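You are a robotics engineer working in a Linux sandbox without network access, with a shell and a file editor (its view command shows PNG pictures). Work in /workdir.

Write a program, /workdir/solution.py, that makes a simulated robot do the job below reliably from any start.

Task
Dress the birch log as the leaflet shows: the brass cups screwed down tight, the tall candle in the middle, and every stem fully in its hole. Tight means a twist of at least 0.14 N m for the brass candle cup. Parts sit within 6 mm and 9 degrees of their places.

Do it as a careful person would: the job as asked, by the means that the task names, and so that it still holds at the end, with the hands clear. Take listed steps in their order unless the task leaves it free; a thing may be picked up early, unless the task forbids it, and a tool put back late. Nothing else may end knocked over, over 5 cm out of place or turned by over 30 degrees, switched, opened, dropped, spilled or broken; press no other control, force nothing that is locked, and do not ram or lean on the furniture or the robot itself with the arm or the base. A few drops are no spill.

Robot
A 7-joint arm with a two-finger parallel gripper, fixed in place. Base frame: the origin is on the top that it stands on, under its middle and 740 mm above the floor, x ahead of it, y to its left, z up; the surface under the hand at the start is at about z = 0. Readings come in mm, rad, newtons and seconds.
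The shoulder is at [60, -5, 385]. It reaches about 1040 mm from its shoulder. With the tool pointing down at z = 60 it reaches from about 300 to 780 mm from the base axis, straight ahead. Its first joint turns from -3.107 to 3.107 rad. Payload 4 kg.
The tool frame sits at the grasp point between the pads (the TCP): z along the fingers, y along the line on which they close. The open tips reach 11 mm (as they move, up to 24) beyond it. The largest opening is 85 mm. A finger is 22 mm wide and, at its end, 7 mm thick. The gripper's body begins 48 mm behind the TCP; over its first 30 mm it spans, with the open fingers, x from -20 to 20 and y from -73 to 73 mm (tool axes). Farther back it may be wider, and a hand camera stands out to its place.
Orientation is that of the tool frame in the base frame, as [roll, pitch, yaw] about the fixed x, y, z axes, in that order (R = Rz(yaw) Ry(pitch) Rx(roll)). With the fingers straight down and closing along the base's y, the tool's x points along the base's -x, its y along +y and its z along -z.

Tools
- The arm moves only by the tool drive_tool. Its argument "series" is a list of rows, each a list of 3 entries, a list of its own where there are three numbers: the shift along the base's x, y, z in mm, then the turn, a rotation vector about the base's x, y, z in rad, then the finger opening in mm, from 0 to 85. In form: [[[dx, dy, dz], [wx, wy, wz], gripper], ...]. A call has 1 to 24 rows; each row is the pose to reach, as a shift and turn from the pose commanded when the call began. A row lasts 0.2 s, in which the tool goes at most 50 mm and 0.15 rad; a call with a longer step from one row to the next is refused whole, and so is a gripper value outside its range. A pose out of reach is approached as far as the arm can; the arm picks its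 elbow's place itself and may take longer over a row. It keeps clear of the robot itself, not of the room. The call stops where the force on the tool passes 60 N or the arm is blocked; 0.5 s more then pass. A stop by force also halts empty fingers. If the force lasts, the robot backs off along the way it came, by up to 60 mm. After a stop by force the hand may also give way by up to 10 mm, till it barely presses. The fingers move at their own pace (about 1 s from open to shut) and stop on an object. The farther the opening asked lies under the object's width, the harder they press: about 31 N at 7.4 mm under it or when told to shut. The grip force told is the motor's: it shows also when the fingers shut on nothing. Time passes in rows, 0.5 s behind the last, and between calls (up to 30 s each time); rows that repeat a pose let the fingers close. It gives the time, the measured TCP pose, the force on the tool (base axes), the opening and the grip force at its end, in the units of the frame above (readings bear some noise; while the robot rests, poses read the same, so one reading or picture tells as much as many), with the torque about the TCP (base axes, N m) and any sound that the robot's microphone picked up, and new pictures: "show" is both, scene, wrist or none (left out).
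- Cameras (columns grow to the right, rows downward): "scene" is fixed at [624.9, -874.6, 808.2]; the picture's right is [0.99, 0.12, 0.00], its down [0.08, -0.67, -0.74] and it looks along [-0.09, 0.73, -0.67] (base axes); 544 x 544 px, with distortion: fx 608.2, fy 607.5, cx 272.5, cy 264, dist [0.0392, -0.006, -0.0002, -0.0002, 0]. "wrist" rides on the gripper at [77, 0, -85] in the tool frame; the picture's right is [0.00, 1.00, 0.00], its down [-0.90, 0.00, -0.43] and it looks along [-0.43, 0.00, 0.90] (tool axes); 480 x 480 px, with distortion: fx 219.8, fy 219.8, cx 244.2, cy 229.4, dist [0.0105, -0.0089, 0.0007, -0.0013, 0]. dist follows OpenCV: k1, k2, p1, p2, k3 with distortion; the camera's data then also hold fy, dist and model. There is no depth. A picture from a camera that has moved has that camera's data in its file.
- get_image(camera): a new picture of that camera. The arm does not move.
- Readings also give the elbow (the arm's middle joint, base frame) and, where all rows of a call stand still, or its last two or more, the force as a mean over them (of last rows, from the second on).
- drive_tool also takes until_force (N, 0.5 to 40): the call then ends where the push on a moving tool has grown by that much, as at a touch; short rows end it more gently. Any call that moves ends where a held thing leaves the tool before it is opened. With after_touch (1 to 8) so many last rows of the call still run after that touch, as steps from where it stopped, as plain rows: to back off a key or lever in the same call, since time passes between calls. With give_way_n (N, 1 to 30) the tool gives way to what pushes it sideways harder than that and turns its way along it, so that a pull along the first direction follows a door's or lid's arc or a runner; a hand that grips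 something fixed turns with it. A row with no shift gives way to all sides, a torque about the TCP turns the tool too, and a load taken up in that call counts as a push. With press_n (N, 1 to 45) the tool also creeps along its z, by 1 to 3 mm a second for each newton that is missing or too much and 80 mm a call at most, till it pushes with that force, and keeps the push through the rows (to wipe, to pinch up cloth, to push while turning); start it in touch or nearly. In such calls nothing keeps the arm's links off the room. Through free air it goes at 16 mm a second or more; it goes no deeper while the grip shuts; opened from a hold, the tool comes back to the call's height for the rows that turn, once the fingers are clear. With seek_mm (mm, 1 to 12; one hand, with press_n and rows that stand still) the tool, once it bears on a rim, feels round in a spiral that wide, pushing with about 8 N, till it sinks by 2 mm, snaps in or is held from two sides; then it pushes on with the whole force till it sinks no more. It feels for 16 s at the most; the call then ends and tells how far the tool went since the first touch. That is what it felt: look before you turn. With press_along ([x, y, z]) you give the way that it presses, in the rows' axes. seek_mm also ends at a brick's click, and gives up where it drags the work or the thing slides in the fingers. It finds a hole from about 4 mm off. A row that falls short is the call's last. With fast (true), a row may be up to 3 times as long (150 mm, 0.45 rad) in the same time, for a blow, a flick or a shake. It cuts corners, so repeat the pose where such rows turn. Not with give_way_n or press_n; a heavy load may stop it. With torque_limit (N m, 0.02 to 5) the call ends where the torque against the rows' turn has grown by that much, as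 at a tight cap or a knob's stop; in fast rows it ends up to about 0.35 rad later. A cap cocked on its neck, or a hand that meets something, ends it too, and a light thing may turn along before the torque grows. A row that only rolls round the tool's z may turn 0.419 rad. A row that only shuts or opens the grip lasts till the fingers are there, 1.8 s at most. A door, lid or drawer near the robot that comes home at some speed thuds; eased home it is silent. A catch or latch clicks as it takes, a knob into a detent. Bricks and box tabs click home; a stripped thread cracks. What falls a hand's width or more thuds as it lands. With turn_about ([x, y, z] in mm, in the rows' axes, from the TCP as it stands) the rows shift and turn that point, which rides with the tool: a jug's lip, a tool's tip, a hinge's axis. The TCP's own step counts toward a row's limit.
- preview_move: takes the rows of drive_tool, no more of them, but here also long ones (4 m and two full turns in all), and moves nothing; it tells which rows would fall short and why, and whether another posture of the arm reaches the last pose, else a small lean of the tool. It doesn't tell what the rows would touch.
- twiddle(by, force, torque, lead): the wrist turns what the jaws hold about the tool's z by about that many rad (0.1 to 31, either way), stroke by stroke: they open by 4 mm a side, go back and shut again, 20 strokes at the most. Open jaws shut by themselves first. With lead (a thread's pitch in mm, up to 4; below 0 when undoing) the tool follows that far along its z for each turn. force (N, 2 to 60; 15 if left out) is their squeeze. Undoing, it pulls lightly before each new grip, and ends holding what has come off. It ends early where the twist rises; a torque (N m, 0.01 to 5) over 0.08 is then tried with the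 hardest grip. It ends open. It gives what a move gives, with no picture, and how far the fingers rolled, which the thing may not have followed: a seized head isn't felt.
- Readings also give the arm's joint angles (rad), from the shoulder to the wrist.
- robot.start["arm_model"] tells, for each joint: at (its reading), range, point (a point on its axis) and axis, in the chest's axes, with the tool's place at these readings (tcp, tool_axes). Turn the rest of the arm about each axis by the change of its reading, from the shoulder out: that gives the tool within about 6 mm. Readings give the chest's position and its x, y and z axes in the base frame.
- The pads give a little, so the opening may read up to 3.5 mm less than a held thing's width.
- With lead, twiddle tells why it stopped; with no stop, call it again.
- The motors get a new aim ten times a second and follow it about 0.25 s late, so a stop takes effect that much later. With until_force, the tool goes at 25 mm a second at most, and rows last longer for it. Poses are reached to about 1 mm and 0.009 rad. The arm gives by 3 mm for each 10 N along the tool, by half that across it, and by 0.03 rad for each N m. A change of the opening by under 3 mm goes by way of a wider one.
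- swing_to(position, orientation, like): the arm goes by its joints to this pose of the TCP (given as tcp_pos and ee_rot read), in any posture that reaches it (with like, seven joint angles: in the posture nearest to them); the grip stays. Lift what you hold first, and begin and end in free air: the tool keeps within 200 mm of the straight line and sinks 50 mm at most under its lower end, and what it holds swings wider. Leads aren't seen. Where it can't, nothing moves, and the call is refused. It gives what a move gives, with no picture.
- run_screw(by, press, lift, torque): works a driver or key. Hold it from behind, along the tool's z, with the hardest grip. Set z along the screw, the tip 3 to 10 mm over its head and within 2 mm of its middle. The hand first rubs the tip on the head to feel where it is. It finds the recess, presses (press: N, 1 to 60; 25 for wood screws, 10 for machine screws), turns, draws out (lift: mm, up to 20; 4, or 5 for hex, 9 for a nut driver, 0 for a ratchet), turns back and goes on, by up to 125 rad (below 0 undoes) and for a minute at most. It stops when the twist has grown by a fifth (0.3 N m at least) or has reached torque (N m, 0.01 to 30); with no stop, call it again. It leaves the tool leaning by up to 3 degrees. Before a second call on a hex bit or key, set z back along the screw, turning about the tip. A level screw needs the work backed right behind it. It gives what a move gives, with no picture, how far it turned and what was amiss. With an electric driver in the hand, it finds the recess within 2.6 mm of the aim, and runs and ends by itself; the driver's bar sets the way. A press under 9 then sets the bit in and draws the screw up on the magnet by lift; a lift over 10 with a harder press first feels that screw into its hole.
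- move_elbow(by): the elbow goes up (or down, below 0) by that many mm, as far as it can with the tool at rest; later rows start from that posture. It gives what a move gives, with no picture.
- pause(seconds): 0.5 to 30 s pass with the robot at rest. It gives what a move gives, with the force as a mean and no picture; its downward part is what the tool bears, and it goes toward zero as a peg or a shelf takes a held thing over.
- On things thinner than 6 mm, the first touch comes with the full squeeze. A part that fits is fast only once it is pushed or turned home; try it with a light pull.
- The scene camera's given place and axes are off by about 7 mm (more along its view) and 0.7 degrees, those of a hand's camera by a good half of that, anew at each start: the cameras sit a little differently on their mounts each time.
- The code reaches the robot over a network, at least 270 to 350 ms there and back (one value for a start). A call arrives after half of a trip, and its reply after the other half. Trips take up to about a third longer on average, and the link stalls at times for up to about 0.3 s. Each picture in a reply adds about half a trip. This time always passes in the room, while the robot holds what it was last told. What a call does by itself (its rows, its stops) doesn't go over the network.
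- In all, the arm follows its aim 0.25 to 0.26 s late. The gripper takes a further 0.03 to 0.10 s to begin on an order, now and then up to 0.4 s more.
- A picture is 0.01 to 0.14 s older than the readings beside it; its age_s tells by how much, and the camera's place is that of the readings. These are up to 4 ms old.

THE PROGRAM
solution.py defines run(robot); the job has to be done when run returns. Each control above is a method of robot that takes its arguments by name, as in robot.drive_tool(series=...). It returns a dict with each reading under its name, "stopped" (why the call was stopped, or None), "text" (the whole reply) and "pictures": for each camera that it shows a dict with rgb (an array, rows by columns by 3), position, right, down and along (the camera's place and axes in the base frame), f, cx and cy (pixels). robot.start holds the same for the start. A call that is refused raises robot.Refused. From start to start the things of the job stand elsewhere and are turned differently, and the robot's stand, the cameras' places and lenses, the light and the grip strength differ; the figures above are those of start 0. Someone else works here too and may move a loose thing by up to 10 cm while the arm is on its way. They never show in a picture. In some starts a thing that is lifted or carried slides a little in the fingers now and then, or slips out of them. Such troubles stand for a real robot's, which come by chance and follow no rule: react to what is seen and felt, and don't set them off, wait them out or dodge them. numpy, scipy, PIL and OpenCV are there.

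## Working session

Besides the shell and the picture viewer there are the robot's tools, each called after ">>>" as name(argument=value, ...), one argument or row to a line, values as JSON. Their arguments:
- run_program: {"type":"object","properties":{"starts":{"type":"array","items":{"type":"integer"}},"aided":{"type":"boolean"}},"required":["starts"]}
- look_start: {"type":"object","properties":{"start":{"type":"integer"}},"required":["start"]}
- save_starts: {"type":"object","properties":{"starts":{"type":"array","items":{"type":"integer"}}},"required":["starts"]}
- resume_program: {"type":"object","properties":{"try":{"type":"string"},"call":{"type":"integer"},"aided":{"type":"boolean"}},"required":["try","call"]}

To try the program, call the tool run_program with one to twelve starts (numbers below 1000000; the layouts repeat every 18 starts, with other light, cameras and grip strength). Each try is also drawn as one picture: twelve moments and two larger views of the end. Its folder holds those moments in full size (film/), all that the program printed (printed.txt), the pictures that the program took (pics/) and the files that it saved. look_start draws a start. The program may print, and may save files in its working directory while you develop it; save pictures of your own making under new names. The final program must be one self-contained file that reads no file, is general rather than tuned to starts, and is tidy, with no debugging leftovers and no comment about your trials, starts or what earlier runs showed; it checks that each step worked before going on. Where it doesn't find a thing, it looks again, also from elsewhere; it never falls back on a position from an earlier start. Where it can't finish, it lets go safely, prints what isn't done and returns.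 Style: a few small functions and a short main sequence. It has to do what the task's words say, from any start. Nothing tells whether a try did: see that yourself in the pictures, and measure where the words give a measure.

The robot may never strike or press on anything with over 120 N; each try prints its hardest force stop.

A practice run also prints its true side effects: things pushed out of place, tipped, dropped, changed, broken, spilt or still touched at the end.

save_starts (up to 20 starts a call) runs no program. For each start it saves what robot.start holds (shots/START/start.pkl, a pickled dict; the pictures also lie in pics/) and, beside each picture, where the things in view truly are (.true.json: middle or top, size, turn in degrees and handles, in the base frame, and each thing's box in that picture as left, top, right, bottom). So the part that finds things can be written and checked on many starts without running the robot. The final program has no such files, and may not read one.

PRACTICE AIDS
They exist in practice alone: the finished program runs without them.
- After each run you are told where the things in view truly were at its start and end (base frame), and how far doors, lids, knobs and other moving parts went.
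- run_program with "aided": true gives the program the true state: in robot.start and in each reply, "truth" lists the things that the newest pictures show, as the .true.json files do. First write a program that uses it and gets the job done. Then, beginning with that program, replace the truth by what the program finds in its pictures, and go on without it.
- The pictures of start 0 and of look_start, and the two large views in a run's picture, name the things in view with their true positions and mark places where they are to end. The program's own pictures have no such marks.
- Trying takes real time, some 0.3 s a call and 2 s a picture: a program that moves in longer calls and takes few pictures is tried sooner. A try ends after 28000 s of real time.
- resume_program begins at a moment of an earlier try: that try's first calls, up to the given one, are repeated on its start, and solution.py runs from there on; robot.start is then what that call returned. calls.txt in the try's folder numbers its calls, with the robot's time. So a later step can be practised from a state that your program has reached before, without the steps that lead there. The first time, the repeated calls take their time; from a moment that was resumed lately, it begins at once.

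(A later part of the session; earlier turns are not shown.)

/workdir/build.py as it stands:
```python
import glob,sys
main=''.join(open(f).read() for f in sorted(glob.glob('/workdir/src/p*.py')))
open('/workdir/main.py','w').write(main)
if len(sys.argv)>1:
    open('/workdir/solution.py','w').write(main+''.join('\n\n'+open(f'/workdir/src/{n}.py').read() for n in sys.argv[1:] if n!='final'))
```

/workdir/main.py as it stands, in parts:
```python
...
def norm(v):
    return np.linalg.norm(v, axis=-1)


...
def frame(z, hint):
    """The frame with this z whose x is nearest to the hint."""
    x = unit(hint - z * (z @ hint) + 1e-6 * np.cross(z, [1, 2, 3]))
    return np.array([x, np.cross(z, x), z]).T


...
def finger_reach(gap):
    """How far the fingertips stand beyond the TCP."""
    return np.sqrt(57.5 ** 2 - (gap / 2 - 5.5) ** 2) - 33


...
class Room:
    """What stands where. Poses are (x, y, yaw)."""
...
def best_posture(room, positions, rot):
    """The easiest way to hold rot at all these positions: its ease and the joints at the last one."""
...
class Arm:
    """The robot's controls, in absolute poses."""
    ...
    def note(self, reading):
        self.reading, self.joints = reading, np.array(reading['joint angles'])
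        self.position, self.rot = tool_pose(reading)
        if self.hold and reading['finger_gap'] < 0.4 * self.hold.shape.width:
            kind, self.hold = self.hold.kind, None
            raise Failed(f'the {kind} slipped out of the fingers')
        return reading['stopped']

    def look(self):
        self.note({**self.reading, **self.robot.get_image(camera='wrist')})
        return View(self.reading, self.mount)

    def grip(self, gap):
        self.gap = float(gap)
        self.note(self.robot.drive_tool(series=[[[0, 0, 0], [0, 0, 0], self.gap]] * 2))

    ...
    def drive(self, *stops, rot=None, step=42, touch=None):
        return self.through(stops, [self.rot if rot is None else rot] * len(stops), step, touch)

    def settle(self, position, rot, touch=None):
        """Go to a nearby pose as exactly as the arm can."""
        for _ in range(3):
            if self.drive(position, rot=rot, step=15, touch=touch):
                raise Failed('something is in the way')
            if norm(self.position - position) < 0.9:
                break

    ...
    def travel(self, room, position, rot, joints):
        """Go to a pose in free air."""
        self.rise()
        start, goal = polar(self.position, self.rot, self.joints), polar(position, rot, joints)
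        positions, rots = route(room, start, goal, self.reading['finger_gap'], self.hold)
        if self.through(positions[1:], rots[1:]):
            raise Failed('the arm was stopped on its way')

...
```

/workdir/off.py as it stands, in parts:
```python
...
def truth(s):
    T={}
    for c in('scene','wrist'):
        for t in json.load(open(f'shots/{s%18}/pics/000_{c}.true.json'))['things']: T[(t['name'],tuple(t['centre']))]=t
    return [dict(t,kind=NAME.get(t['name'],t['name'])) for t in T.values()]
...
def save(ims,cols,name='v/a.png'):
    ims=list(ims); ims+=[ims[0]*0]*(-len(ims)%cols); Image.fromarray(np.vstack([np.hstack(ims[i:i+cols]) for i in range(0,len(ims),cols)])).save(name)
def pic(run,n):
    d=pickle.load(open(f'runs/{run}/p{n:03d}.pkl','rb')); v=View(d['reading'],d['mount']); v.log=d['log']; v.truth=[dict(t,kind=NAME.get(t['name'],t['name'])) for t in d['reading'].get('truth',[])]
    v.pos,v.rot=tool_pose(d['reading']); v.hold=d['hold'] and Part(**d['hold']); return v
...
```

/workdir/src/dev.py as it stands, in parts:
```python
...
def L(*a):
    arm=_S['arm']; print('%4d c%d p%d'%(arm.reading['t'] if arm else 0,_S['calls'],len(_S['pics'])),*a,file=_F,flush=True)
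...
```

View /workdir/runs/015_start2/film.png

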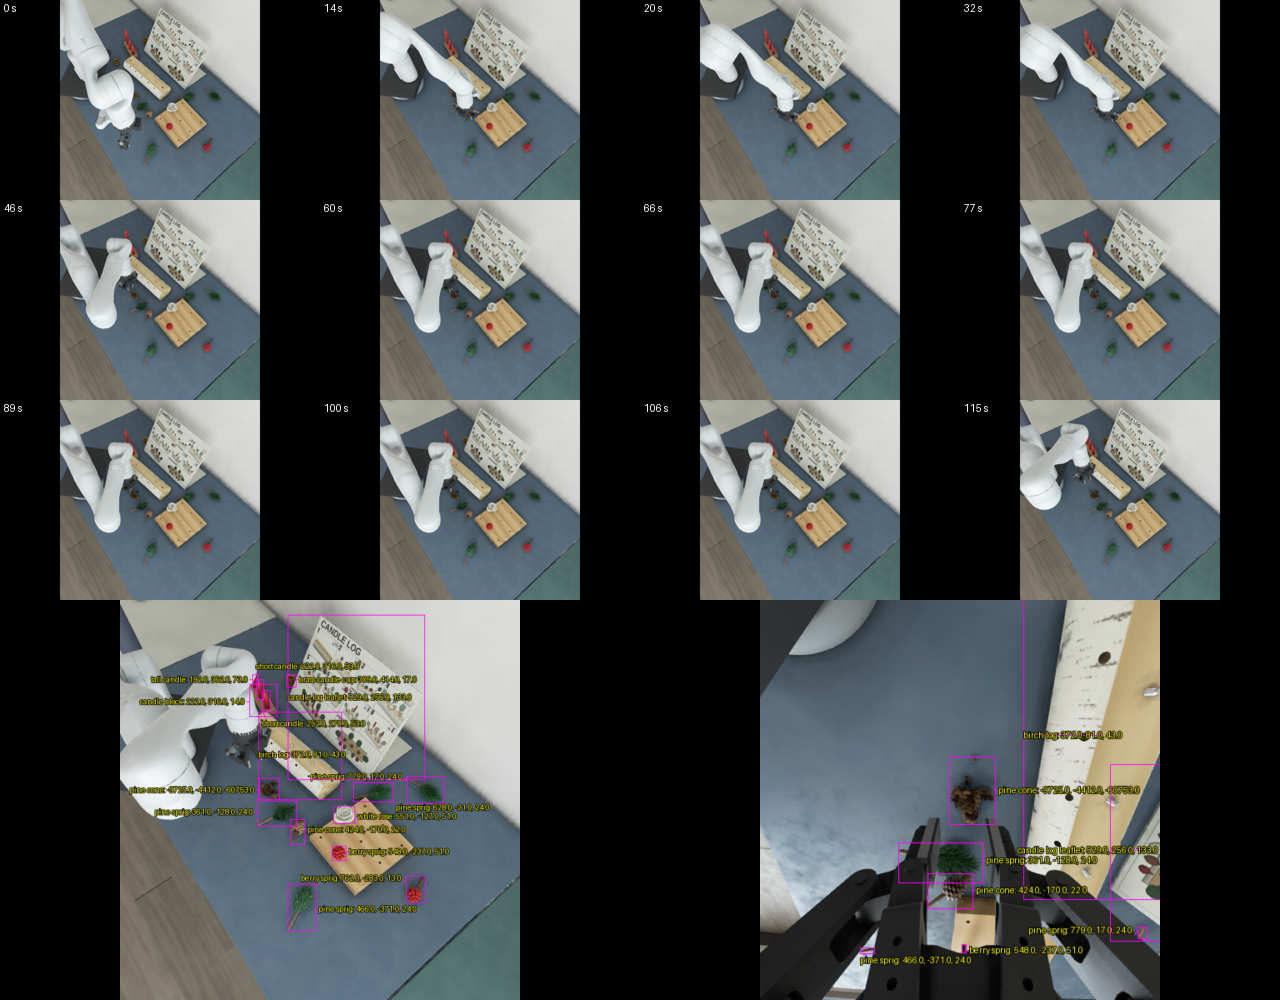

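```bash
cd /workdir && cat runs/015_start2/printed.txt | cut -c1-300 | head; head -40 runs/015_start2/calls.txt | cut -c1-200; ls start0/pics; python3 -c "
from off import *
for t in truth(2):
    if t['kind']=='cone': print(t)
"
```

```text
1 1.1 s drive_tool
2 2.9 s drive_tool
3 7.2 s drive_tool
4 11.4 s drive_tool
5 13.8 s drive_tool
6 15.1 s drive_tool
7 16.1 s drive_tool
8 17.1 s drive_tool
9 18.6 s drive_tool
10 19.7 s drive_tool
11 23.6 s drive_tool
12 25.1 s drive_tool
13 26.2 s drive_tool
14 29.8 s drive_tool
15 31.4 s drive_tool
16 32.9 s drive_tool
17 34.6 s drive_tool
18 36.0 s drive_tool
19 39.8 s drive_tool
20 44.7 s drive_tool
21 45.8 s drive_tool
22 47.2 s drive_tool
23 48.2 s drive_tool
24 49.6 s drive_tool
25 53.8 s drive_tool
26 55.5 s drive_tool
27 59.8 s drive_tool
28 61.2 s drive_tool
29 65.4 s drive_tool
30 66.9 s drive_tool
31 71.2 s drive_tool
32 72.7 s drive_tool
33 77.0 s drive_tool
34 78.5 s drive_tool
35 82.8 s drive_tool
36 84.3 s drive_tool
37 88.5 s drive_tool
38 90.0 s drive_tool
39 94.0 s drive_tool
40 95.5 s drive_tool
000_scene.json
000_scene.png
000_wrist.json
000_wrist.png
{'name': 'pine cone', 'centre': [305.0, -36.0, 22.0], 'size': [39.0, 39.0, 90.0], 'yaw': 50.0, 'tilt': 108, 'foot_top_z': [-14.0, 59.0], 'box': [439, 91, 504, 144], 'kind': 'cone'}
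{'name': 'pine cone', 'centre': [424.0, -170.0, 22.0], 'size': [39.0, 39.0, 90.0], 'yaw': -14.0, 'tilt': 108, 'foot_top_z': [-14.0, 59.0], 'box': [341, 183, 386, 207], 'kind': 'cone'}
```

```bash
cd /workdir && ls runs/014_start1/pics runs/014_start5/pics; python3 -c "
from off import *
ims=[]
for r in ('014_start1','014_start5'):
    v=pic(r,1); im=v.picture['rgb']; ims.append(cv2.resize(im[150:420,110:380],None,fx=2.4,fy=2.4,interpolation=cv2.INTER_CUBIC))
save(ims,2)
"
```

```text
runs/014_start1/pics:
000_scene.json
000_scene.png
000_wrist.json
000_wrist.png
065_wrist.json
065_wrist.png

runs/014_start5/pics:
000_scene.json
000_scene.png
000_wrist.json
000_wrist.png
050_wrist.json
050_wrist.png
```

View /workdir/v/a.png

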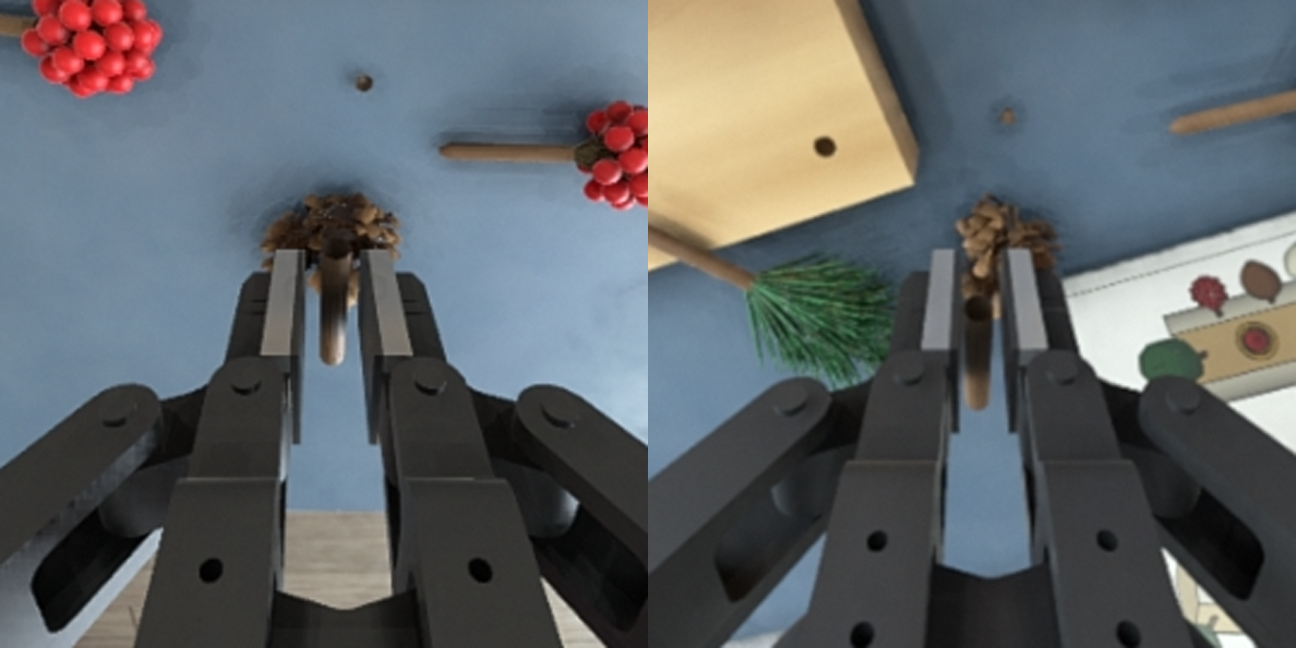

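```bash
cd /workdir && python3 -c "
from off import *
for s in range(18):
    print(s,[(t['centre'][:2],int(np.hypot(*t['centre'][:2])),t['tilt'],t['centre'][2]) for t in truth(s) if t['kind']=='cone'],[t['centre'][:2] for t in truth(s) if t['kind']=='log'])
"
cat > src/ex5.py <<'EOF'
def _run(robot):
    arm,room=Arm(robot),Room()
    T=robot.start['truth']; cones=list({tuple(t['centre']):t for t in T if t['name']=='pine cone'}.values())
    cones=sorted([t for t in cones if 300<norm(np.array(t['centre'][:2]))<770 and t['tilt']>90],key=lambda t:t['centre'][0])
    log=[t for t in T if t['name']=='birch log'][0]; mode=int(log['centre'][0])%2
    arm.drive(np.r_[arm.position[:2],350])
    def goto(p,x,gap):
        R=frame(-Z,x); top=np.r_[p[:2],320]; arm.grip(gap); arm.travel(room,top,R,best_posture(room,[top],R)[1]); arm.drive(p+30*Z,rot=R); arm.settle(p,R); return R
    def say(*a): L(*a,'gap',arm.reading['finger_gap'],'force',arm.reading['gripper_force'],arm.reading['stopped'] or '')
    def ax(t):
        y=np.radians(t['yaw']-90);k=np.radians(t['tilt']); return np.array([np.cos(y)*np.sin(k),np.sin(y)*np.sin(k),np.cos(k)])
    def alive(p):
        arm.look(); return [t['centre'] for t in _S['truth'] if t['name']=='pine cone' and norm(np.array(t['centre'])-p)<80]
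    for n,t in enumerate(cones):
        a=ax(t); p=np.array(t['centre'])+13*a-10*Z+finger_reach(38)*Z
        L('cone',t['centre'],n,mode)
        try:
          if n==0:
            R=goto(p,-a,50); L(alive(p))
            for k,F in enumerate((2,3,4,5,6,8,10,12,15,20)):
                arm.note(robot.twiddle(by=0.1*(-1)**k,force=F)); arm.gap=arm.reading['finger_gap']; tx=arm.reading['text']; al=alive(p); say('twiddle',F,al)
                if k==0 or not al: L(tx)
                if not al: break
          elif mode==0:
            R=goto(p,-a,50)
            for w in np.arange(38.5,28,-0.125):
                arm.grip(w); say('asked',w)
                if arm.reading['stopped'] or (w<35 and arm.reading['gripper_force']<.4): L(arm.reading['text']); break
            L(alive(p))
          else:
            p=np.array(t['centre'])-25*a-8*Z+finger_reach(6)*Z; R=goto(p,-a,24)
            for w in np.arange(9,2,-0.125):
                arm.grip(w); say('stem asked',w)
                if arm.reading['stopped'] or arm.reading['gripper_force']>14: L(arm.reading['text']); break
            L(alive(p))
        except Failed as e: L(e)
        arm.grip(50); arm.drive(p+100*Z)
EOF
python3 build.py dev ex5
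```

```text
0 [([389.0, -121.0], 407, 108, 22.0), ([588.0, -46.0], 589, 108, 22.0)] [[411.0, 23.0]]
1 [([640.0, 80.0], 644, 108, 22.0), ([846.0, 155.0], 860, 108, 22.0)] [[342.0, 318.0]]
2 [([305.0, -36.0], 307, 108, 22.0), ([424.0, -170.0], 456, 108, 22.0)] [[372.0, 81.0]]
3 [([153.0, 200.0], 251, 108, 22.0), ([507.0, -163.0], 532, 108, 22.0)] [[310.0, 275.0]]
4 [([171.0, 245.0], 298, 108, 22.0), ([418.0, 177.0], 453, 108, 22.0)] [[310.0, 375.0]]
5 [([698.0, -352.0], 781, 108, 22.0), ([621.0, -10.0], 621, 108, 22.0)] [[371.0, 58.0]]
6 [([435.0, 47.0], 437, 108, 22.0), ([717.0, -2.0], 717, 108, 22.0)] [[373.0, 258.0]]
7 [([841.0, 428.0], 943, 108, 22.0), ([662.0, 89.0], 667, 107, 22.0)] [[320.0, 224.0]]
8 [([576.0, 52.0], 578, 108, 22.0), ([491.0, 431.0], 653, 80, 16.0)] [[275.0, 310.0]]
9 [([356.0, 193.0], 404, 108, 22.0), ([761.0, 12.0], 761, 108, 22.0)] [[425.0, 310.0]]
10 [([410.0, -264.0], 487, 108, 22.0), ([490.0, -353.0], 603, 108, 22.0)] [[442.0, -11.0]]
11 [([487.0, -416.0], 640, 108, 22.0), ([457.0, -252.0], 521, 108, 22.0)] [[326.0, -80.0]]
12 [([657.0, 159.0], 675, 108, 54.0), ([686.0, 443.0], 816, 108, 22.0)] [[399.0, 252.0]]
13 [([677.0, -3.0], 677, 108, 22.0), ([742.0, -55.0], 744, 108, 22.0)] [[325.0, 162.0]]
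14 [([469.0, -412.0], 624, 108, 22.0), ([405.0, -100.0], 417, 108, 22.0)] [[436.0, 49.0]]
15 [([455.0, -317.0], 554, 108, 22.0), ([731.0, 17.0], 731, 108, 22.0)] [[317.0, 135.0]]
16 [([557.0, 401.0], 686, 108, 22.0), ([727.0, 205.0], 755, 80, 48.0)] [[454.0, 131.0]]
17 [([422.0, -149.0], 447, 108, 22.0), ([517.0, -400.0], 653, 108, 22.0)] [[449.0, -11.0]]
```

>>> run_program(
  starts=[0,10,11,17],
  aided=true,
)

```text
start 0: the program ran to its end; ended at 103 s after 68 calls; force stops 0; side effects: log cone broken; picture: runs/016_start0/film.png
truly, at the start (base frame, mm): birch log middle [411.0, 23.0, 43.0], turned -45.0 degrees; short candle middle [311.0, 278.0, 53.0], turned -27.0 degrees; tall candle middle [262.0, 303.0, 73.0], turned -27.0 degrees; short candle middle [360.0, 252.0, 53.0], turned -27.0 degrees; pine cone middle [389.0, -121.0, 22.0], turned -133.0 degrees; berry sprig middle [617.0, -411.0, 13.0], turned -66.0 degrees; pine cone middle [588.0, -46.0, 22.0], turned 168.0 degrees; white rose middle [785.0, -402.0, 15.0], turned -65.0 degrees; pine sprig middle [523.0, -332.0, 24.0], turned 110.0 degrees; berry sprig middle [563.0, 38.0, 13.0], turned -86.0 degrees; pine sprig middle [646.0, -48.0, 29.0], turned -167.0 degrees; pine sprig middle [265.0, -197.0, 24.0], turned -41.0 degrees; pine sprig middle [788.0, -148.0, 24.0], turned 61.0 degrees; brass candle cup middle [322.0, -73.0, 17.0], turned 141.0 degrees; brass candle cup middle [168.0, 257.0, 17.0], turned -88.0 degrees; brass candle cup middle [227.0, 377.0, 17.0], turned -111.0 degrees
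truly, at the end (base frame, mm): birch log middle [397.0, 27.0, 43.0], turned -45.0 degrees; short candle middle [311.0, 278.0, 53.0], turned -27.0 degrees; tall candle middle [262.0, 303.0, 73.0], turned -27.0 degrees; short candle middle [360.0, 252.0, 53.0], turned -27.0 degrees; pine cone middle [-9754.0, -4390.0, -60754.0], turned -133.0 degrees; berry sprig middle [617.0, -411.0, 13.0], turned -66.0 degrees; pine cone middle [588.0, -45.0, 22.0], turned 168.0 degrees; white rose middle [785.0, -402.0, 15.0], turned -65.0 degrees; pine sprig middle [523.0, -332.0, 24.0], turned 110.0 degrees; berry sprig middle [563.0, 38.0, 13.0], turned -86.0 degrees; pine sprig middle [646.0, -48.0, 29.0], turned -167.0 degrees; pine sprig middle [265.0, -197.0, 24.0], turned -41.0 degrees; pine sprig middle [788.0, -148.0, 24.0], turned 61.0 degrees; brass candle cup middle [322.0, -73.0, 17.0], turned 141.0 degrees; brass candle cup middle [168.0, 257.0, 17.0], turned -88.0 degrees; brass candle cup middle [227.0, 377.0, 17.0], turned -111.0 degrees

start 10: the program ran to its end; ended at 72 s after 52 calls; force stops 0; side effects: log cone broken; log cone broken; picture: runs/016_start10/film.png
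truly, at the start (base frame, mm): birch log middle [442.0, -11.0, 43.0], turned -45.0 degrees; short candle middle [247.0, 171.0, 53.0], turned -60.0 degrees; tall candle middle [220.0, 218.0, 73.0], turned -60.0 degrees; short candle middle [274.0, 123.0, 53.0], turned -60.0 degrees; pine cone middle [410.0, -264.0, 22.0], turned 59.0 degrees; berry sprig middle [247.0, -98.0, 13.0], turned 98.0 degrees; pine cone middle [490.0, -353.0, 22.0], turned 110.0 degrees; white rose middle [586.0, -162.0, 51.0], turned -45.0 degrees; pine sprig middle [713.0, -46.0, 24.0], turned -58.0 degrees; berry sprig middle [768.0, -367.0, 13.0], turned -20.0 degrees; pine sprig middle [626.0, -26.0, 23.0], turned -179.0 degrees; pine sprig middle [751.0, -155.0, 30.0], turned 89.0 degrees; pine sprig middle [549.0, -466.0, 24.0], turned -171.0 degrees; brass candle cup middle [317.0, -165.0, 17.0], turned 35.0 degrees; brass candle cup middle [197.0, 349.0, 17.0], turned -118.0 degrees; brass candle cup middle [317.0, 270.0, 17.0], turned -34.0 degrees
truly, at the end (base frame, mm): birch log middle [442.0, -11.0, 43.0], turned -45.0 degrees; short candle middle [247.0, 171.0, 53.0], turned -60.0 degrees; tall candle middle [220.0, 218.0, 73.0], turned -60.0 degrees; short candle middle [274.0, 123.0, 53.0], turned -60.0 degrees; pine cone middle [-9684.0, -4438.0, -60753.0], turned 59.0 degrees; berry sprig middle [247.0, -98.0, 13.0], turned 98.0 degrees; pine cone middle [-11098.0, -2987.0, -60753.0], turned 111.0 degrees; white rose middle [586.0, -162.0, 51.0], turned -45.0 degrees; pine sprig middle [713.0, -46.0, 24.0], turned -58.0 degrees; berry sprig middle [768.0, -367.0, 13.0], turned -20.0 degrees; pine sprig middle [626.0, -26.0, 23.0], turned -179.0 degrees; pine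 sprig middle [751.0, -155.0, 30.0], turned 89.0 degrees; pine sprig middle [549.0, -466.0, 24.0], turned -171.0 degrees; brass candle cup middle [317.0, -165.0, 17.0], turned 35.0 degrees; brass candle cup middle [197.0, 349.0, 17.0], turned -118.0 degrees; brass candle cup middle [317.0, 270.0, 17.0], turned -34.0 degrees

start 11: the program ran to its end; ended at 87 s after 51 calls; force stops 0; side effects: log cone broken; log cone broken; picture: runs/016_start11/film.png
truly, at the start (base frame, mm): birch log middle [326.0, -80.0, 43.0], turned 46.0 degrees; short candle middle [273.0, 188.0, 53.0], turned -16.0 degrees; tall candle middle [220.0, 203.0, 73.0], turned -16.0 degrees; short candle middle [326.0, 173.0, 53.0], turned -16.0 degrees; pine cone middle [487.0, -416.0, 22.0], turned -128.0 degrees; berry sprig middle [815.0, -96.0, 13.0], turned -144.0 degrees; pine cone middle [457.0, -252.0, 22.0], turned 50.0 degrees; white rose middle [617.0, -62.0, 15.0], turned -145.0 degrees; pine sprig middle [888.0, -217.0, 24.0], turned -19.0 degrees; berry sprig middle [635.0, -345.0, 55.0], turned 53.0 degrees; pine sprig middle [497.0, -165.0, 24.0], turned 36.0 degrees; pine sprig middle [806.0, -393.0, 24.0], turned -73.0 degrees; pine sprig middle [523.0, -81.0, 24.0], turned -131.0 degrees; brass candle cup middle [347.0, 75.0, 17.0], turned 62.0 degrees; brass candle cup middle [272.0, 340.0, 17.0], turned -29.0 degrees; brass candle cup middle [142.0, 246.0, 17.0], turned -23.0 degrees
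truly, at the end (base frame, mm): birch log middle [326.0, -80.0, 43.0], turned 46.0 degrees; short candle middle [273.0, 188.0, 53.0], turned -16.0 degrees; tall candle middle [220.0, 203.0, 73.0], turned -16.0 degrees; short candle middle [326.0, 173.0, 53.0], turned -16.0 degrees; pine cone middle [-9719.0, -4426.0, -60753.0], turned -127.0 degrees; berry sprig middle [815.0, -96.0, 13.0], turned -144.0 degrees; pine cone middle [-11066.0, -3065.0, -60754.0], turned 50.0 degrees; white rose middle [617.0, -62.0, 15.0], turned -145.0 degrees; pine sprig middle [888.0, -217.0, 24.0], turned -19.0 degrees; berry sprig middle [635.0, -345.0, 55.0], turned 53.0 degrees; pine sprig middle [497.0, -165.0, 24.0], turned 36.0 degrees; pine sprig middle [806.0, -393.0, 24.0], turned -73.0 degrees; pine sprig middle [523.0, -81.0, 24.0], turned -131.0 degrees; brass candle cup middle [347.0, 75.0, 17.0], turned 62.0 degrees; brass candle cup middle [272.0, 340.0, 17.0], turned -29.0 degrees; brass candle cup middle [142.0, 246.0, 17.0], turned -23.0 degrees

start 17: the program ran to its end; ended at 85 s after 56 calls; force stops 0; side effects: log cone broken; log cone broken; picture: runs/016_start17/film.png
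truly, at the start (base frame, mm): birch log middle [449.0, -11.0, 43.0], turned -45.0 degrees; short candle middle [283.0, 210.0, 53.0], turned -49.0 degrees; tall candle middle [247.0, 251.0, 73.0], turned -49.0 degrees; short candle middle [319.0, 168.0, 53.0], turned -49.0 degrees; pine cone middle [422.0, -149.0, 22.0], turned -62.0 degrees; berry sprig middle [644.0, -33.0, 13.0], turned -92.0 degrees; pine cone middle [517.0, -400.0, 22.0], turned 104.0 degrees; white rose middle [788.0, -366.0, 39.0], turned 40.0 degrees; pine sprig middle [611.0, -304.0, 69.0], turned 148.0 degrees; berry sprig middle [751.0, -87.0, 14.0], turned 114.0 degrees; pine sprig middle [471.0, -230.0, 24.0], turned -47.0 degrees; pine sprig middle [853.0, -344.0, 24.0], turned 41.0 degrees; pine sprig middle [911.0, -148.0, 24.0], turned -64.0 degrees; brass candle cup middle [364.0, -115.0, 17.0], turned 65.0 degrees; brass candle cup middle [346.0, 305.0, 17.0], turned 30.0 degrees; brass candle cup middle [144.0, 338.0, 17.0], turned -119.0 degrees
truly, at the end (base frame, mm): birch log middle [449.0, -11.0, 43.0], turned -45.0 degrees; short candle middle [283.0, 210.0, 53.0], turned -49.0 degrees; tall candle middle [247.0, 251.0, 73.0], turned -49.0 degrees; short candle middle [319.0, 168.0, 53.0], turned -49.0 degrees; pine cone middle [-9723.0, -4478.0, -60754.0], turned -62.0 degrees; berry sprig middle [644.0, -33.0, 13.0], turned -92.0 degrees; pine cone middle [-11060.0, -3030.0, -60753.0], turned 99.0 degrees; white rose middle [788.0, -366.0, 39.0], turned 40.0 degrees; pine sprig middle [611.0, -304.0, 69.0], turned 148.0 degrees; berry sprig middle [751.0, -87.0, 14.0], turned 114.0 degrees; pine sprig middle [471.0, -230.0, 24.0], turned -47.0 degrees; pine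 sprig middle [853.0, -344.0, 24.0], turned 41.0 degrees; pine sprig middle [911.0, -148.0, 24.0], turned -64.0 degrees; brass candle cup middle [346.0, 305.0, 17.0], turned 30.0 degrees; brass candle cup middle [144.0, 338.0, 17.0], turned -119.0 degrees; sprig holder middle [667.0, -248.0, 16.0], turned -43.0 degrees
```

```bash
cd /workdir && for r in 0 10 11 17; do echo == $r; grep -E '^ *[0-9]+ c' runs/016_start$r/log.txt | cut -d' ' -f1- | sed 's/^ *[0-9]* c[0-9]* p[0-9]* //;s/twiddle stop.*//;s/asked //;s/ gap / g/;s/ force / f/' | grep -v '^ *$' | cut -c1-90 | tr '\n' '|'; echo; done; grep -A14 'twiddle 2 ' runs/016_start10/log.txt | cut -c1-300 | head -24;  tail -22 runs/016_start10/log.txt | cut -c1-300
```

```text
== 0
cone [389.0, -121.0, 22.0] 0 1|[[389.0, -121.0, 22.0]]|twiddle 2 [] g42.3 f0.1 |t: 27.1|cone [588.0, -46.0, 22.0] 1 1|stem 9.0 g11.7 f9.4 |stem 8.875 g11.7 f9.5 |stem 8.75 g11.7 f9.1 |stem 8.625 g11.7 f9.1 |stem 8.5 g11.7 f9.0 |stem 8.375 g11.7 f9.0 |stem 8.25 g11.7 f8.6 |stem 8.125 g11.7 f8.5 |stem 8.0 g11.1 f8.2 |stem 7.875 g11.1 f8.3 |stem 7.75 g11.1 f8.5 |stem 7.625 g11.1 f8.0 |stem 7.5 g11.1 f8.0 |stem 7.375 g11.1 f8.1 |stem 7.25 g11.1 f8.0 |stem 7.125 g11.1 f8.6 |stem 7.0 g9.8 f7.8 |stem 6.875 g9.8 f8.2 |stem 6.75 g9.8 f8.0 |stem 6.625 g9.8 f7.8 |stem 6.5 g9.8 f7.6 |stem 6.375 g9.8 f7.9 |stem 6.25 g9.6 f7.8 |stem 6.125 g9.6 f7.5 |stem 6.0 g9.6 f7.5 |stem 5.875 g9.6 f7.3 |stem 5.75 g9.6 f7.2 |stem 5.625 g9.6 f7.2 |stem 5.5 g7.8 f9.7 |stem 5.375 g7.8 f9.1 |stem 5.25 g7.8 f9.3 |stem 5.125 g7.8 f9.1 |stem 5.0 g7.8 f9.1 |stem 4.875 g7.8 f8.6 |stem 4.75 g7.8 f8.6 |stem 4.625 g7.0 f9.4 |stem 4.5 g7.0 f9.5 |stem 4.375 g7.0 f9.5 |stem 4.25 g7.0 f8.5 |stem 4.125 g7.0 f8.7 |stem 4.0 g7.0 f8.7 |stem 3.875 g7.0 f8.8 |stem 3.75 g6.8 f8.4 |stem 3.625 g6.8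 f8.2 |    drive_tool stop: stopped in row 2: the held thing left the tool; the commanded pose is|stem 3.5 g4.8 f1.2 stopped in row 2: the held thing left the tool; the commanded pose is n|t: 98.6|[[587.0, -46.0, 21.0]]|end|
== 10
cone [410.0, -264.0, 22.0] 0 0|[[410.0, -264.0, 22.0]]|twiddle 2 [] g28.1 f0.1 |t: 16.2|cone [490.0, -353.0, 22.0] 1 0|38.5 g38.2 f0.1 |38.375 g38.2 f0.0 |38.25 g38.2 f0.1 |38.125 g38.2 f0.0 |38.0 g38.2 f0.1 |37.875 g38.2 f0.0 |37.75 g38.2 f0.1 |37.625 g38.2 f0.1 |37.5 g38.2 f0.1 |37.375 g38.2 f0.0 |37.25 g38.2 f0.0 |37.125 g38.2 f0.1 |37.0 g37.5 f0.4 |36.875 g37.5 f0.1 |36.75 g37.5 f0.3 |36.625 g37.5 f0.1 |36.5 g37.5 f0.6 |36.375 g37.5 f0.0 |36.25 g37.5 f0.3 |36.125 g37.5 f0.3 |36.0 g35.2 f0.1 |35.875 g35.2 f0.0 |35.75 g35.2 f0.1 |35.625 g35.2 f0.0 |35.5 g35.2 f0.0 |35.375 g35.2 f0.0 |35.25 g35.2 f0.1 |35.125 g35.2 f0.0 |35.0 g35.2 f0.0 |34.875 g35.2 f0.1 |t: 68.2|[]|end|
== 11
cone [457.0, -252.0, 22.0] 0 0|[[457.0, -252.0, 22.0]]|twiddle 2 [] g45.3 f0.0 |t: 26.0|cone [487.0, -416.0, 22.0] 1 0|38.5 g38.2 f0.1 |38.375 g38.2 f0.1 |38.25 g38.2 f0.0 |38.125 g38.2 f0.0 |38.0 g38.2 f0.1 |37.875 g38.2 f0.0 |37.75 g38.2 f0.1 |37.625 g38.2 f0.1 |37.5 g38.2 f0.0 |37.375 g38.2 f0.0 |37.25 g38.2 f0.1 |37.125 g38.2 f0.2 |37.0 g37.7 f0.9 |36.875 g37.7 f0.4 |36.75 g37.7 f0.0 |36.625 g37.7 f0.5 |36.5 g37.7 f0.3 |36.375 g37.7 f1.1 |36.25 g37.7 f0.3 |36.125 g37.7 f1.2 |36.0 g36.2 f0.0 |35.875 g36.2 f0.0 |35.75 g36.2 f0.0 |35.625 g36.2 f0.1 |35.5 g36.2 f0.0 |35.375 g36.2 f0.0 |35.25 g36.2 f0.0 |35.125 g35.3 f0.1 |35.0 g35.3 f0.0 |34.875 g35.3 f0.1 |t: 83.4|[]|end|
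== 17
cone [422.0, -149.0, 22.0] 0 1|[[422.0, -149.0, 22.0]]|twiddle 2 [] g42.1 f0.1 |t: 21.9|cone [517.0, -400.0, 22.0] 1 1|stem 9.0 g10.1 f0.1 |stem 8.875 g10.1 f0.1 |stem 8.75 g10.1 f0.1 |stem 8.625 g10.1 f0.0 |stem 8.5 g10.1 f0.0 |stem 8.375 g10.1 f0.1 |stem 8.25 g10.1 f0.1 |stem 8.125 g10.1 f0.0 |stem 8.0 g7.6 f0.1 |stem 7.875 g7.6 f0.1 |stem 7.75 g7.6 f0.1 |stem 7.625 g7.6 f0.0 |stem 7.5 g7.6 f0.0 |stem 7.375 g7.6 f0.1 |stem 7.25 g7.6 f0.0 |stem 7.125 g7.6 f0.0 |stem 7.0 g7.6 f0.1 |stem 6.875 g7.6 f0.0 |stem 6.75 g7.6 f0.2 |stem 6.625 g7.6 f0.0 |stem 6.5 g7.6 f0.0 |stem 6.375 g7.6 f0.1 |stem 6.25 g7.6 f0.3 |stem 6.125 g7.6 f0.1 |stem 6.0 g6.4 f0.1 |stem 5.875 g6.4 f0.4 |stem 5.75 g6.4 f0.2 |stem 5.625 g6.4 f0.2 |stem 5.5 g6.4 f0.6 |stem 5.375 g6.4 f0.6 |stem 5.25 g6.4 f0.4 |stem 5.125 g18.7 f44.9 |t: 81.1|[]|end|
  16 c10 p2 twiddle 2 [] gap 28.1 force 0.1 
  16 c10 p2 t: 16.2
tcp_pos: [421.1, -270.3, 31.4]
ee_rot: [3.138, -0.002, 2.497]
force: [-0.2, -0.4, 0.0]
mean force: [0.18, -0.18, 0.25]
wrist_torque: [-0.03, -0.03, -0.01]
finger_gap: 28.1
gripper_force: 0.1
joint angles: [-0.49, 0.944, 0.234, 1.845, -0.496, 0.414, -2.695]
elbow: [362.5, -166.5, 633.7]
chest position: [-0.1, -0.1, 384.8]
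chest axes: [[1.0, 0.0, 0.0], [0.0, 1.0, 0.0], [0.0, 0.0, 1.0]]
heard: crash
fingers rolled: 0.105
  61 c43 p2 asked 35.625 gap 35.2 force 0.0 
  62 c44 p2 asked 35.5 gap 35.2 force 0.0 
  63 c45 p2 asked 35.375 gap 35.2 force 0.0 
  64 c46 p2 asked 35.25 gap 35.2 force 0.1 
  65 c47 p2 asked 35.125 gap 35.2 force 0.0 
  67 c48 p2 asked 35.0 gap 35.2 force 0.0 
  68 c49 p2 asked 34.875 gap 35.2 force 0.1 
  68 c49 p2 t: 68.2
tcp_pos: [501.8, -349.8, 32.0]
ee_rot: [-3.141, 0.002, -2.791]
force: [-0.1, 0.5, -0.7]
mean force: [-0.23, 0.02, -0.01]
wrist_torque: [0.0, 0.01, 0.0]
finger_gap: 35.2
gripper_force: 0.1
joint angles: [-0.581, 1.068, 0.166, 1.41, -0.234, 0.682, -1.946]
elbow: [364.7, -207.9, 582.9]
joints allow a turn about the tool's z of: [1.571, -5.934]
chest position: [-0.1, -0.1, 384.8]
chest axes: [[1.0, 0.0, 0.0], [0.0, 1.0, 0.0], [0.0, 0.0, 1.0]]
  68 c50 p3 []
  71 c52 p3 end
```

```bash
cd /workdir
cat > src/ex5.py <<'EOF'
def _run(robot):
    arm,room=Arm(robot),Room()
    T=robot.start['truth']; cones=list({tuple(t['centre']):t for t in T if t['name']=='pine cone'}.values())
    cones=sorted([t for t in cones if 300<norm(np.array(t['centre'][:2]))<770 and t['tilt']>90],key=lambda t:t['centre'][0])
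    arm.drive(np.r_[arm.position[:2],350])
    def goto(p,x,gap):
        R=frame(-Z,x); top=np.r_[p[:2],320]; arm.grip(gap); arm.travel(room,top,R,best_posture(room,[top],R)[1]); arm.drive(p+30*Z,rot=R); arm.settle(p,R); return R
    def ax(t):
        y=np.radians(t['yaw']-90);k=np.radians(t['tilt']); return np.array([np.cos(y)*np.sin(k),np.sin(y)*np.sin(k),np.cos(k)])
    def rows(gs): arm.gap=float(gs[-1]); arm.note(robot.drive_tool(series=[[[0,0,0],[0,0,0],float(g)] for g in gs])); return arm.reading['finger_gap']
    def fm(n=3):
        f=[]
        for _ in range(n): rows([arm.gap]); f.append(arm.reading['gripper_force'])
        return round(np.mean(f),1)
    arm.grip(0); L('Fmax',fm()); L(list(arm.reading))
    L('44>37',[rows([44,44,37,37]) for _ in range(25)])
    L('30>37',[rows([30,30,37,37]) for _ in range(12)])
    L('37/36',[round(rows([w,w])-w,1) for w in (36,37.2)*6])
    for n,t in enumerate(cones):
        a=ax(t); L('cone',t['centre'],n)
        try:
          if n==0:
            p=np.array(t['centre'])+13*a-10*Z+finger_reach(38)*Z; R=goto(p,-a,50); out=[]
            for w in np.arange(37.2,33,-0.04):
                rows([43,43]); g=rows([w,w]); h=arm.reading.get('heard'); f=fm() if arm.reading['gripper_force']>.15 else 0; out.append('%.1f:%.1f/%.1f'%(w,g,f))
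                if h: out.append(str(h)); break
            L(*out)
          else:
            p=np.array(t['centre'])+13*a; p[2]=41+24.4; R=goto(p,-a,0); out=[]; arm.note(robot.pause(seconds=1)); f0=np.array(arm.reading['mean force'])
            for k in range(70):
                arm.note(robot.drive_tool(series=[[[0,0,-.2],[0,0,0],0]]*4)); f=np.array(arm.reading['mean force'])-f0
                if f[2]>.4 or arm.reading.get('heard'): out.append('%.1f:%.1f'%(arm.position[2]-24.4,f[2]))
                if arm.reading.get('heard') or f[2]>25: out.append(str(arm.reading.get('heard'))); break
            L(*out)
        except Failed as e: L(e)
        arm.grip(50); arm.drive(p+100*Z)
EOF
python3 build.py dev ex5
```

```text
(no output)
```

>>> run_program(
  starts=[10,11,17,14],
  aided=true,
)

```text
start 10: the program ran to its end; ended at 409 s after 295 calls; force stops 0; side effects: log cone broken; log cone broken; picture: runs/017_start10/film.png
truly, at the start (base frame, mm): birch log middle [442.0, -11.0, 43.0], turned -45.0 degrees; short candle middle [247.0, 171.0, 53.0], turned -60.0 degrees; tall candle middle [220.0, 218.0, 73.0], turned -60.0 degrees; short candle middle [274.0, 123.0, 53.0], turned -60.0 degrees; pine cone middle [410.0, -264.0, 22.0], turned 59.0 degrees; berry sprig middle [247.0, -98.0, 13.0], turned 98.0 degrees; pine cone middle [490.0, -353.0, 22.0], turned 110.0 degrees; white rose middle [586.0, -162.0, 51.0], turned -45.0 degrees; pine sprig middle [713.0, -46.0, 24.0], turned -58.0 degrees; berry sprig middle [768.0, -367.0, 13.0], turned -20.0 degrees; pine sprig middle [626.0, -26.0, 23.0], turned -179.0 degrees; pine sprig middle [751.0, -155.0, 30.0], turned 89.0 degrees; pine sprig middle [549.0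, -466.0, 24.0], turned -171.0 degrees; brass candle cup middle [317.0, -165.0, 17.0], turned 35.0 degrees; brass candle cup middle [197.0, 349.0, 17.0], turned -118.0 degrees; brass candle cup middle [317.0, 270.0, 17.0], turned -34.0 degrees
truly, at the end (base frame, mm): birch log middle [442.0, -11.0, 43.0], turned -45.0 degrees; short candle middle [247.0, 171.0, 53.0], turned -60.0 degrees; tall candle middle [220.0, 218.0, 73.0], turned -60.0 degrees; short candle middle [274.0, 123.0, 53.0], turned -60.0 degrees; pine cone middle [-9684.0, -4438.0, -60753.0], turned 59.0 degrees; berry sprig middle [247.0, -98.0, 13.0], turned 98.0 degrees; pine cone middle [-11098.0, -2987.0, -60753.0], turned 110.0 degrees; white rose middle [586.0, -162.0, 51.0], turned -45.0 degrees; pine sprig middle [713.0, -46.0, 24.0], turned -58.0 degrees; berry sprig middle [768.0, -367.0, 13.0], turned -20.0 degrees; pine sprig middle [626.0, -26.0, 23.0], turned -179.0 degrees; pine sprig middle [751.0, -155.0, 30.0], turned 89.0 degrees; pine sprig middle [549.0, -466.0, 24.0], turned -171.0 degrees; brass candle cup middle [317.0, -165.0, 17.0], turned 35.0 degrees; brass candle cup middle [197.0, 349.0, 17.0], turned -118.0 degrees; brass candle cup middle [317.0, 270.0, 17.0], turned -34.0 degrees

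start 11: the program ran to its end; ended at 455 s after 302 calls; force stops 0; side effects: log cone broken; log cone broken; picture: runs/017_start11/film.png
truly, at the start (base frame, mm): birch log middle [326.0, -80.0, 43.0], turned 46.0 degrees; short candle middle [273.0, 188.0, 53.0], turned -16.0 degrees; tall candle middle [220.0, 203.0, 73.0], turned -16.0 degrees; short candle middle [326.0, 173.0, 53.0], turned -16.0 degrees; pine cone middle [487.0, -416.0, 22.0], turned -128.0 degrees; berry sprig middle [815.0, -96.0, 13.0], turned -144.0 degrees; pine cone middle [457.0, -252.0, 22.0], turned 50.0 degrees; white rose middle [617.0, -62.0, 15.0], turned -145.0 degrees; pine sprig middle [888.0, -217.0, 24.0], turned -19.0 degrees; berry sprig middle [635.0, -345.0, 55.0], turned 53.0 degrees; pine sprig middle [497.0, -165.0, 24.0], turned 36.0 degrees; pine sprig middle [806.0, -393.0, 24.0], turned -73.0 degrees; pine sprig middle [523.0, -81.0, 24.0], turned -131.0 degrees; brass candle cup middle [347.0, 75.0, 17.0], turned 62.0 degrees; brass candle cup middle [272.0, 340.0, 17.0], turned -29.0 degrees; brass candle cup middle [142.0, 246.0, 17.0], turned -23.0 degrees
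truly, at the end (base frame, mm): birch log middle [326.0, -80.0, 43.0], turned 46.0 degrees; short candle middle [273.0, 188.0, 53.0], turned -16.0 degrees; tall candle middle [220.0, 203.0, 73.0], turned -16.0 degrees; short candle middle [326.0, 173.0, 53.0], turned -16.0 degrees; pine cone middle [-9719.0, -4426.0, -60753.0], turned -128.0 degrees; berry sprig middle [815.0, -96.0, 13.0], turned -144.0 degrees; pine cone middle [-11066.0, -3064.0, -60753.0], turned 52.0 degrees; white rose middle [617.0, -62.0, 15.0], turned -145.0 degrees; pine sprig middle [888.0, -217.0, 24.0], turned -19.0 degrees; berry sprig middle [635.0, -345.0, 55.0], turned 53.0 degrees; pine sprig middle [497.0, -165.0, 24.0], turned 36.0 degrees; pine sprig middle [806.0, -393.0, 24.0], turned -73.0 degrees; pine sprig middle [523.0, -81.0, 24.0], turned -131.0 degrees; brass candle cup middle [347.0, 75.0, 17.0], turned 62.0 degrees; brass candle cup middle [272.0, 340.0, 17.0], turned -29.0 degrees; brass candle cup middle [142.0, 246.0, 17.0], turned -23.0 degrees

start 17: the program ran to its end; ended at 461 s after 321 calls; force stops 0; side effects: log cone broken; log cone broken; picture: runs/017_start17/film.png
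truly, at the start (base frame, mm): birch log middle [449.0, -11.0, 43.0], turned -45.0 degrees; short candle middle [283.0, 210.0, 53.0], turned -49.0 degrees; tall candle middle [247.0, 251.0, 73.0], turned -49.0 degrees; short candle middle [319.0, 168.0, 53.0], turned -49.0 degrees; pine cone middle [422.0, -149.0, 22.0], turned -62.0 degrees; berry sprig middle [644.0, -33.0, 13.0], turned -92.0 degrees; pine cone middle [517.0, -400.0, 22.0], turned 104.0 degrees; white rose middle [788.0, -366.0, 39.0], turned 40.0 degrees; pine sprig middle [611.0, -304.0, 69.0], turned 148.0 degrees; berry sprig middle [751.0, -87.0, 14.0], turned 114.0 degrees; pine sprig middle [471.0, -230.0, 24.0], turned -47.0 degrees; pine sprig middle [853.0, -344.0, 24.0], turned 41.0 degrees; pine sprig middle [911.0, -148.0, 24.0], turned -64.0 degrees; brass candle cup middle [364.0, -115.0, 17.0], turned 65.0 degrees; brass candle cup middle [346.0, 305.0, 17.0], turned 30.0 degrees; brass candle cup middle [144.0, 338.0, 17.0], turned -119.0 degrees
truly, at the end (base frame, mm): birch log middle [449.0, -11.0, 43.0], turned -45.0 degrees; short candle middle [283.0, 210.0, 53.0], turned -49.0 degrees; tall candle middle [247.0, 251.0, 73.0], turned -49.0 degrees; short candle middle [319.0, 168.0, 53.0], turned -49.0 degrees; pine cone middle [-9723.0, -4479.0, -60753.0], turned -60.0 degrees; berry sprig middle [644.0, -33.0, 13.0], turned -92.0 degrees; pine cone middle [-11061.0, -3027.0, -60753.0], turned 104.0 degrees; white rose middle [788.0, -366.0, 39.0], turned 40.0 degrees; pine sprig middle [611.0, -304.0, 69.0], turned 148.0 degrees; berry sprig middle [751.0, -87.0, 14.0], turned 114.0 degrees; pine sprig middle [471.0, -230.0, 24.0], turned -47.0 degrees; pine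 sprig middle [853.0, -344.0, 24.0], turned 41.0 degrees; pine sprig middle [911.0, -148.0, 24.0], turned -64.0 degrees; brass candle cup middle [346.0, 305.0, 17.0], turned 30.0 degrees; sprig holder middle [667.0, -248.0, 16.0], turned -43.0 degrees

start 14: the program ran to its end; ended at 345 s after 223 calls; force stops 0; side effects: log cone broken; log cone broken; picture: runs/017_start14/film.png
truly, at the start (base frame, mm): birch log middle [436.0, 49.0, 43.0], turned -45.0 degrees; short candle middle [222.0, 256.0, 53.0], turned -45.0 degrees; tall candle middle [183.0, 295.0, 73.0], turned -45.0 degrees; short candle middle [261.0, 218.0, 53.0], turned -45.0 degrees; pine cone middle [469.0, -412.0, 22.0], turned -50.0 degrees; berry sprig middle [760.0, -27.0, 14.0], turned -61.0 degrees; pine cone middle [405.0, -100.0, 22.0], turned 112.0 degrees; white rose middle [372.0, -259.0, 15.0], turned -67.0 degrees; pine sprig middle [500.0, -141.0, 27.0], turned 40.0 degrees; berry sprig middle [427.0, -311.0, 13.0], turned 91.0 degrees; pine sprig middle [823.0, -190.0, 24.0], turned -57.0 degrees; pine sprig middle [489.0, -480.0, 24.0], turned -44.0 degrees; pine sprig middle [766.0, -387.0, 24.0], turned 149.0 degrees; brass candle cup middle [298.0, -169.0, 17.0], turned 126.0 degrees; brass candle cup middle [295.0, 2.0, 17.0], turned 159.0 degrees; sprig holder middle [605.0, -251.0, 16.0], turned -45.0 degrees
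truly, at the end (base frame, mm): birch log middle [436.0, 49.0, 43.0], turned -45.0 degrees; short candle middle [222.0, 256.0, 53.0], turned -45.0 degrees; tall candle middle [183.0, 295.0, 73.0], turned -45.0 degrees; short candle middle [261.0, 218.0, 53.0], turned -45.0 degrees; pine cone middle [-9793.0, -4480.0, -60753.0], turned -50.0 degrees; berry sprig middle [760.0, -27.0, 14.0], turned -61.0 degrees; white rose middle [372.0, -259.0, 15.0], turned -67.0 degrees; pine sprig middle [500.0, -141.0, 27.0], turned 40.0 degrees; berry sprig middle [427.0, -311.0, 13.0], turned 91.0 degrees; pine sprig middle [823.0, -190.0, 24.0], turned -57.0 degrees; pine sprig middle [489.0, -480.0, 24.0], turned -44.0 degrees; pine sprig middle [766.0, -387.0, 24.0], turned 149.0 degrees; brass candle cup middle [295.0, 2.0, 17.0], turned 159.0 degrees; sprig holder middle [605.0, -251.0, 16.0], turned -45.0 degrees
```

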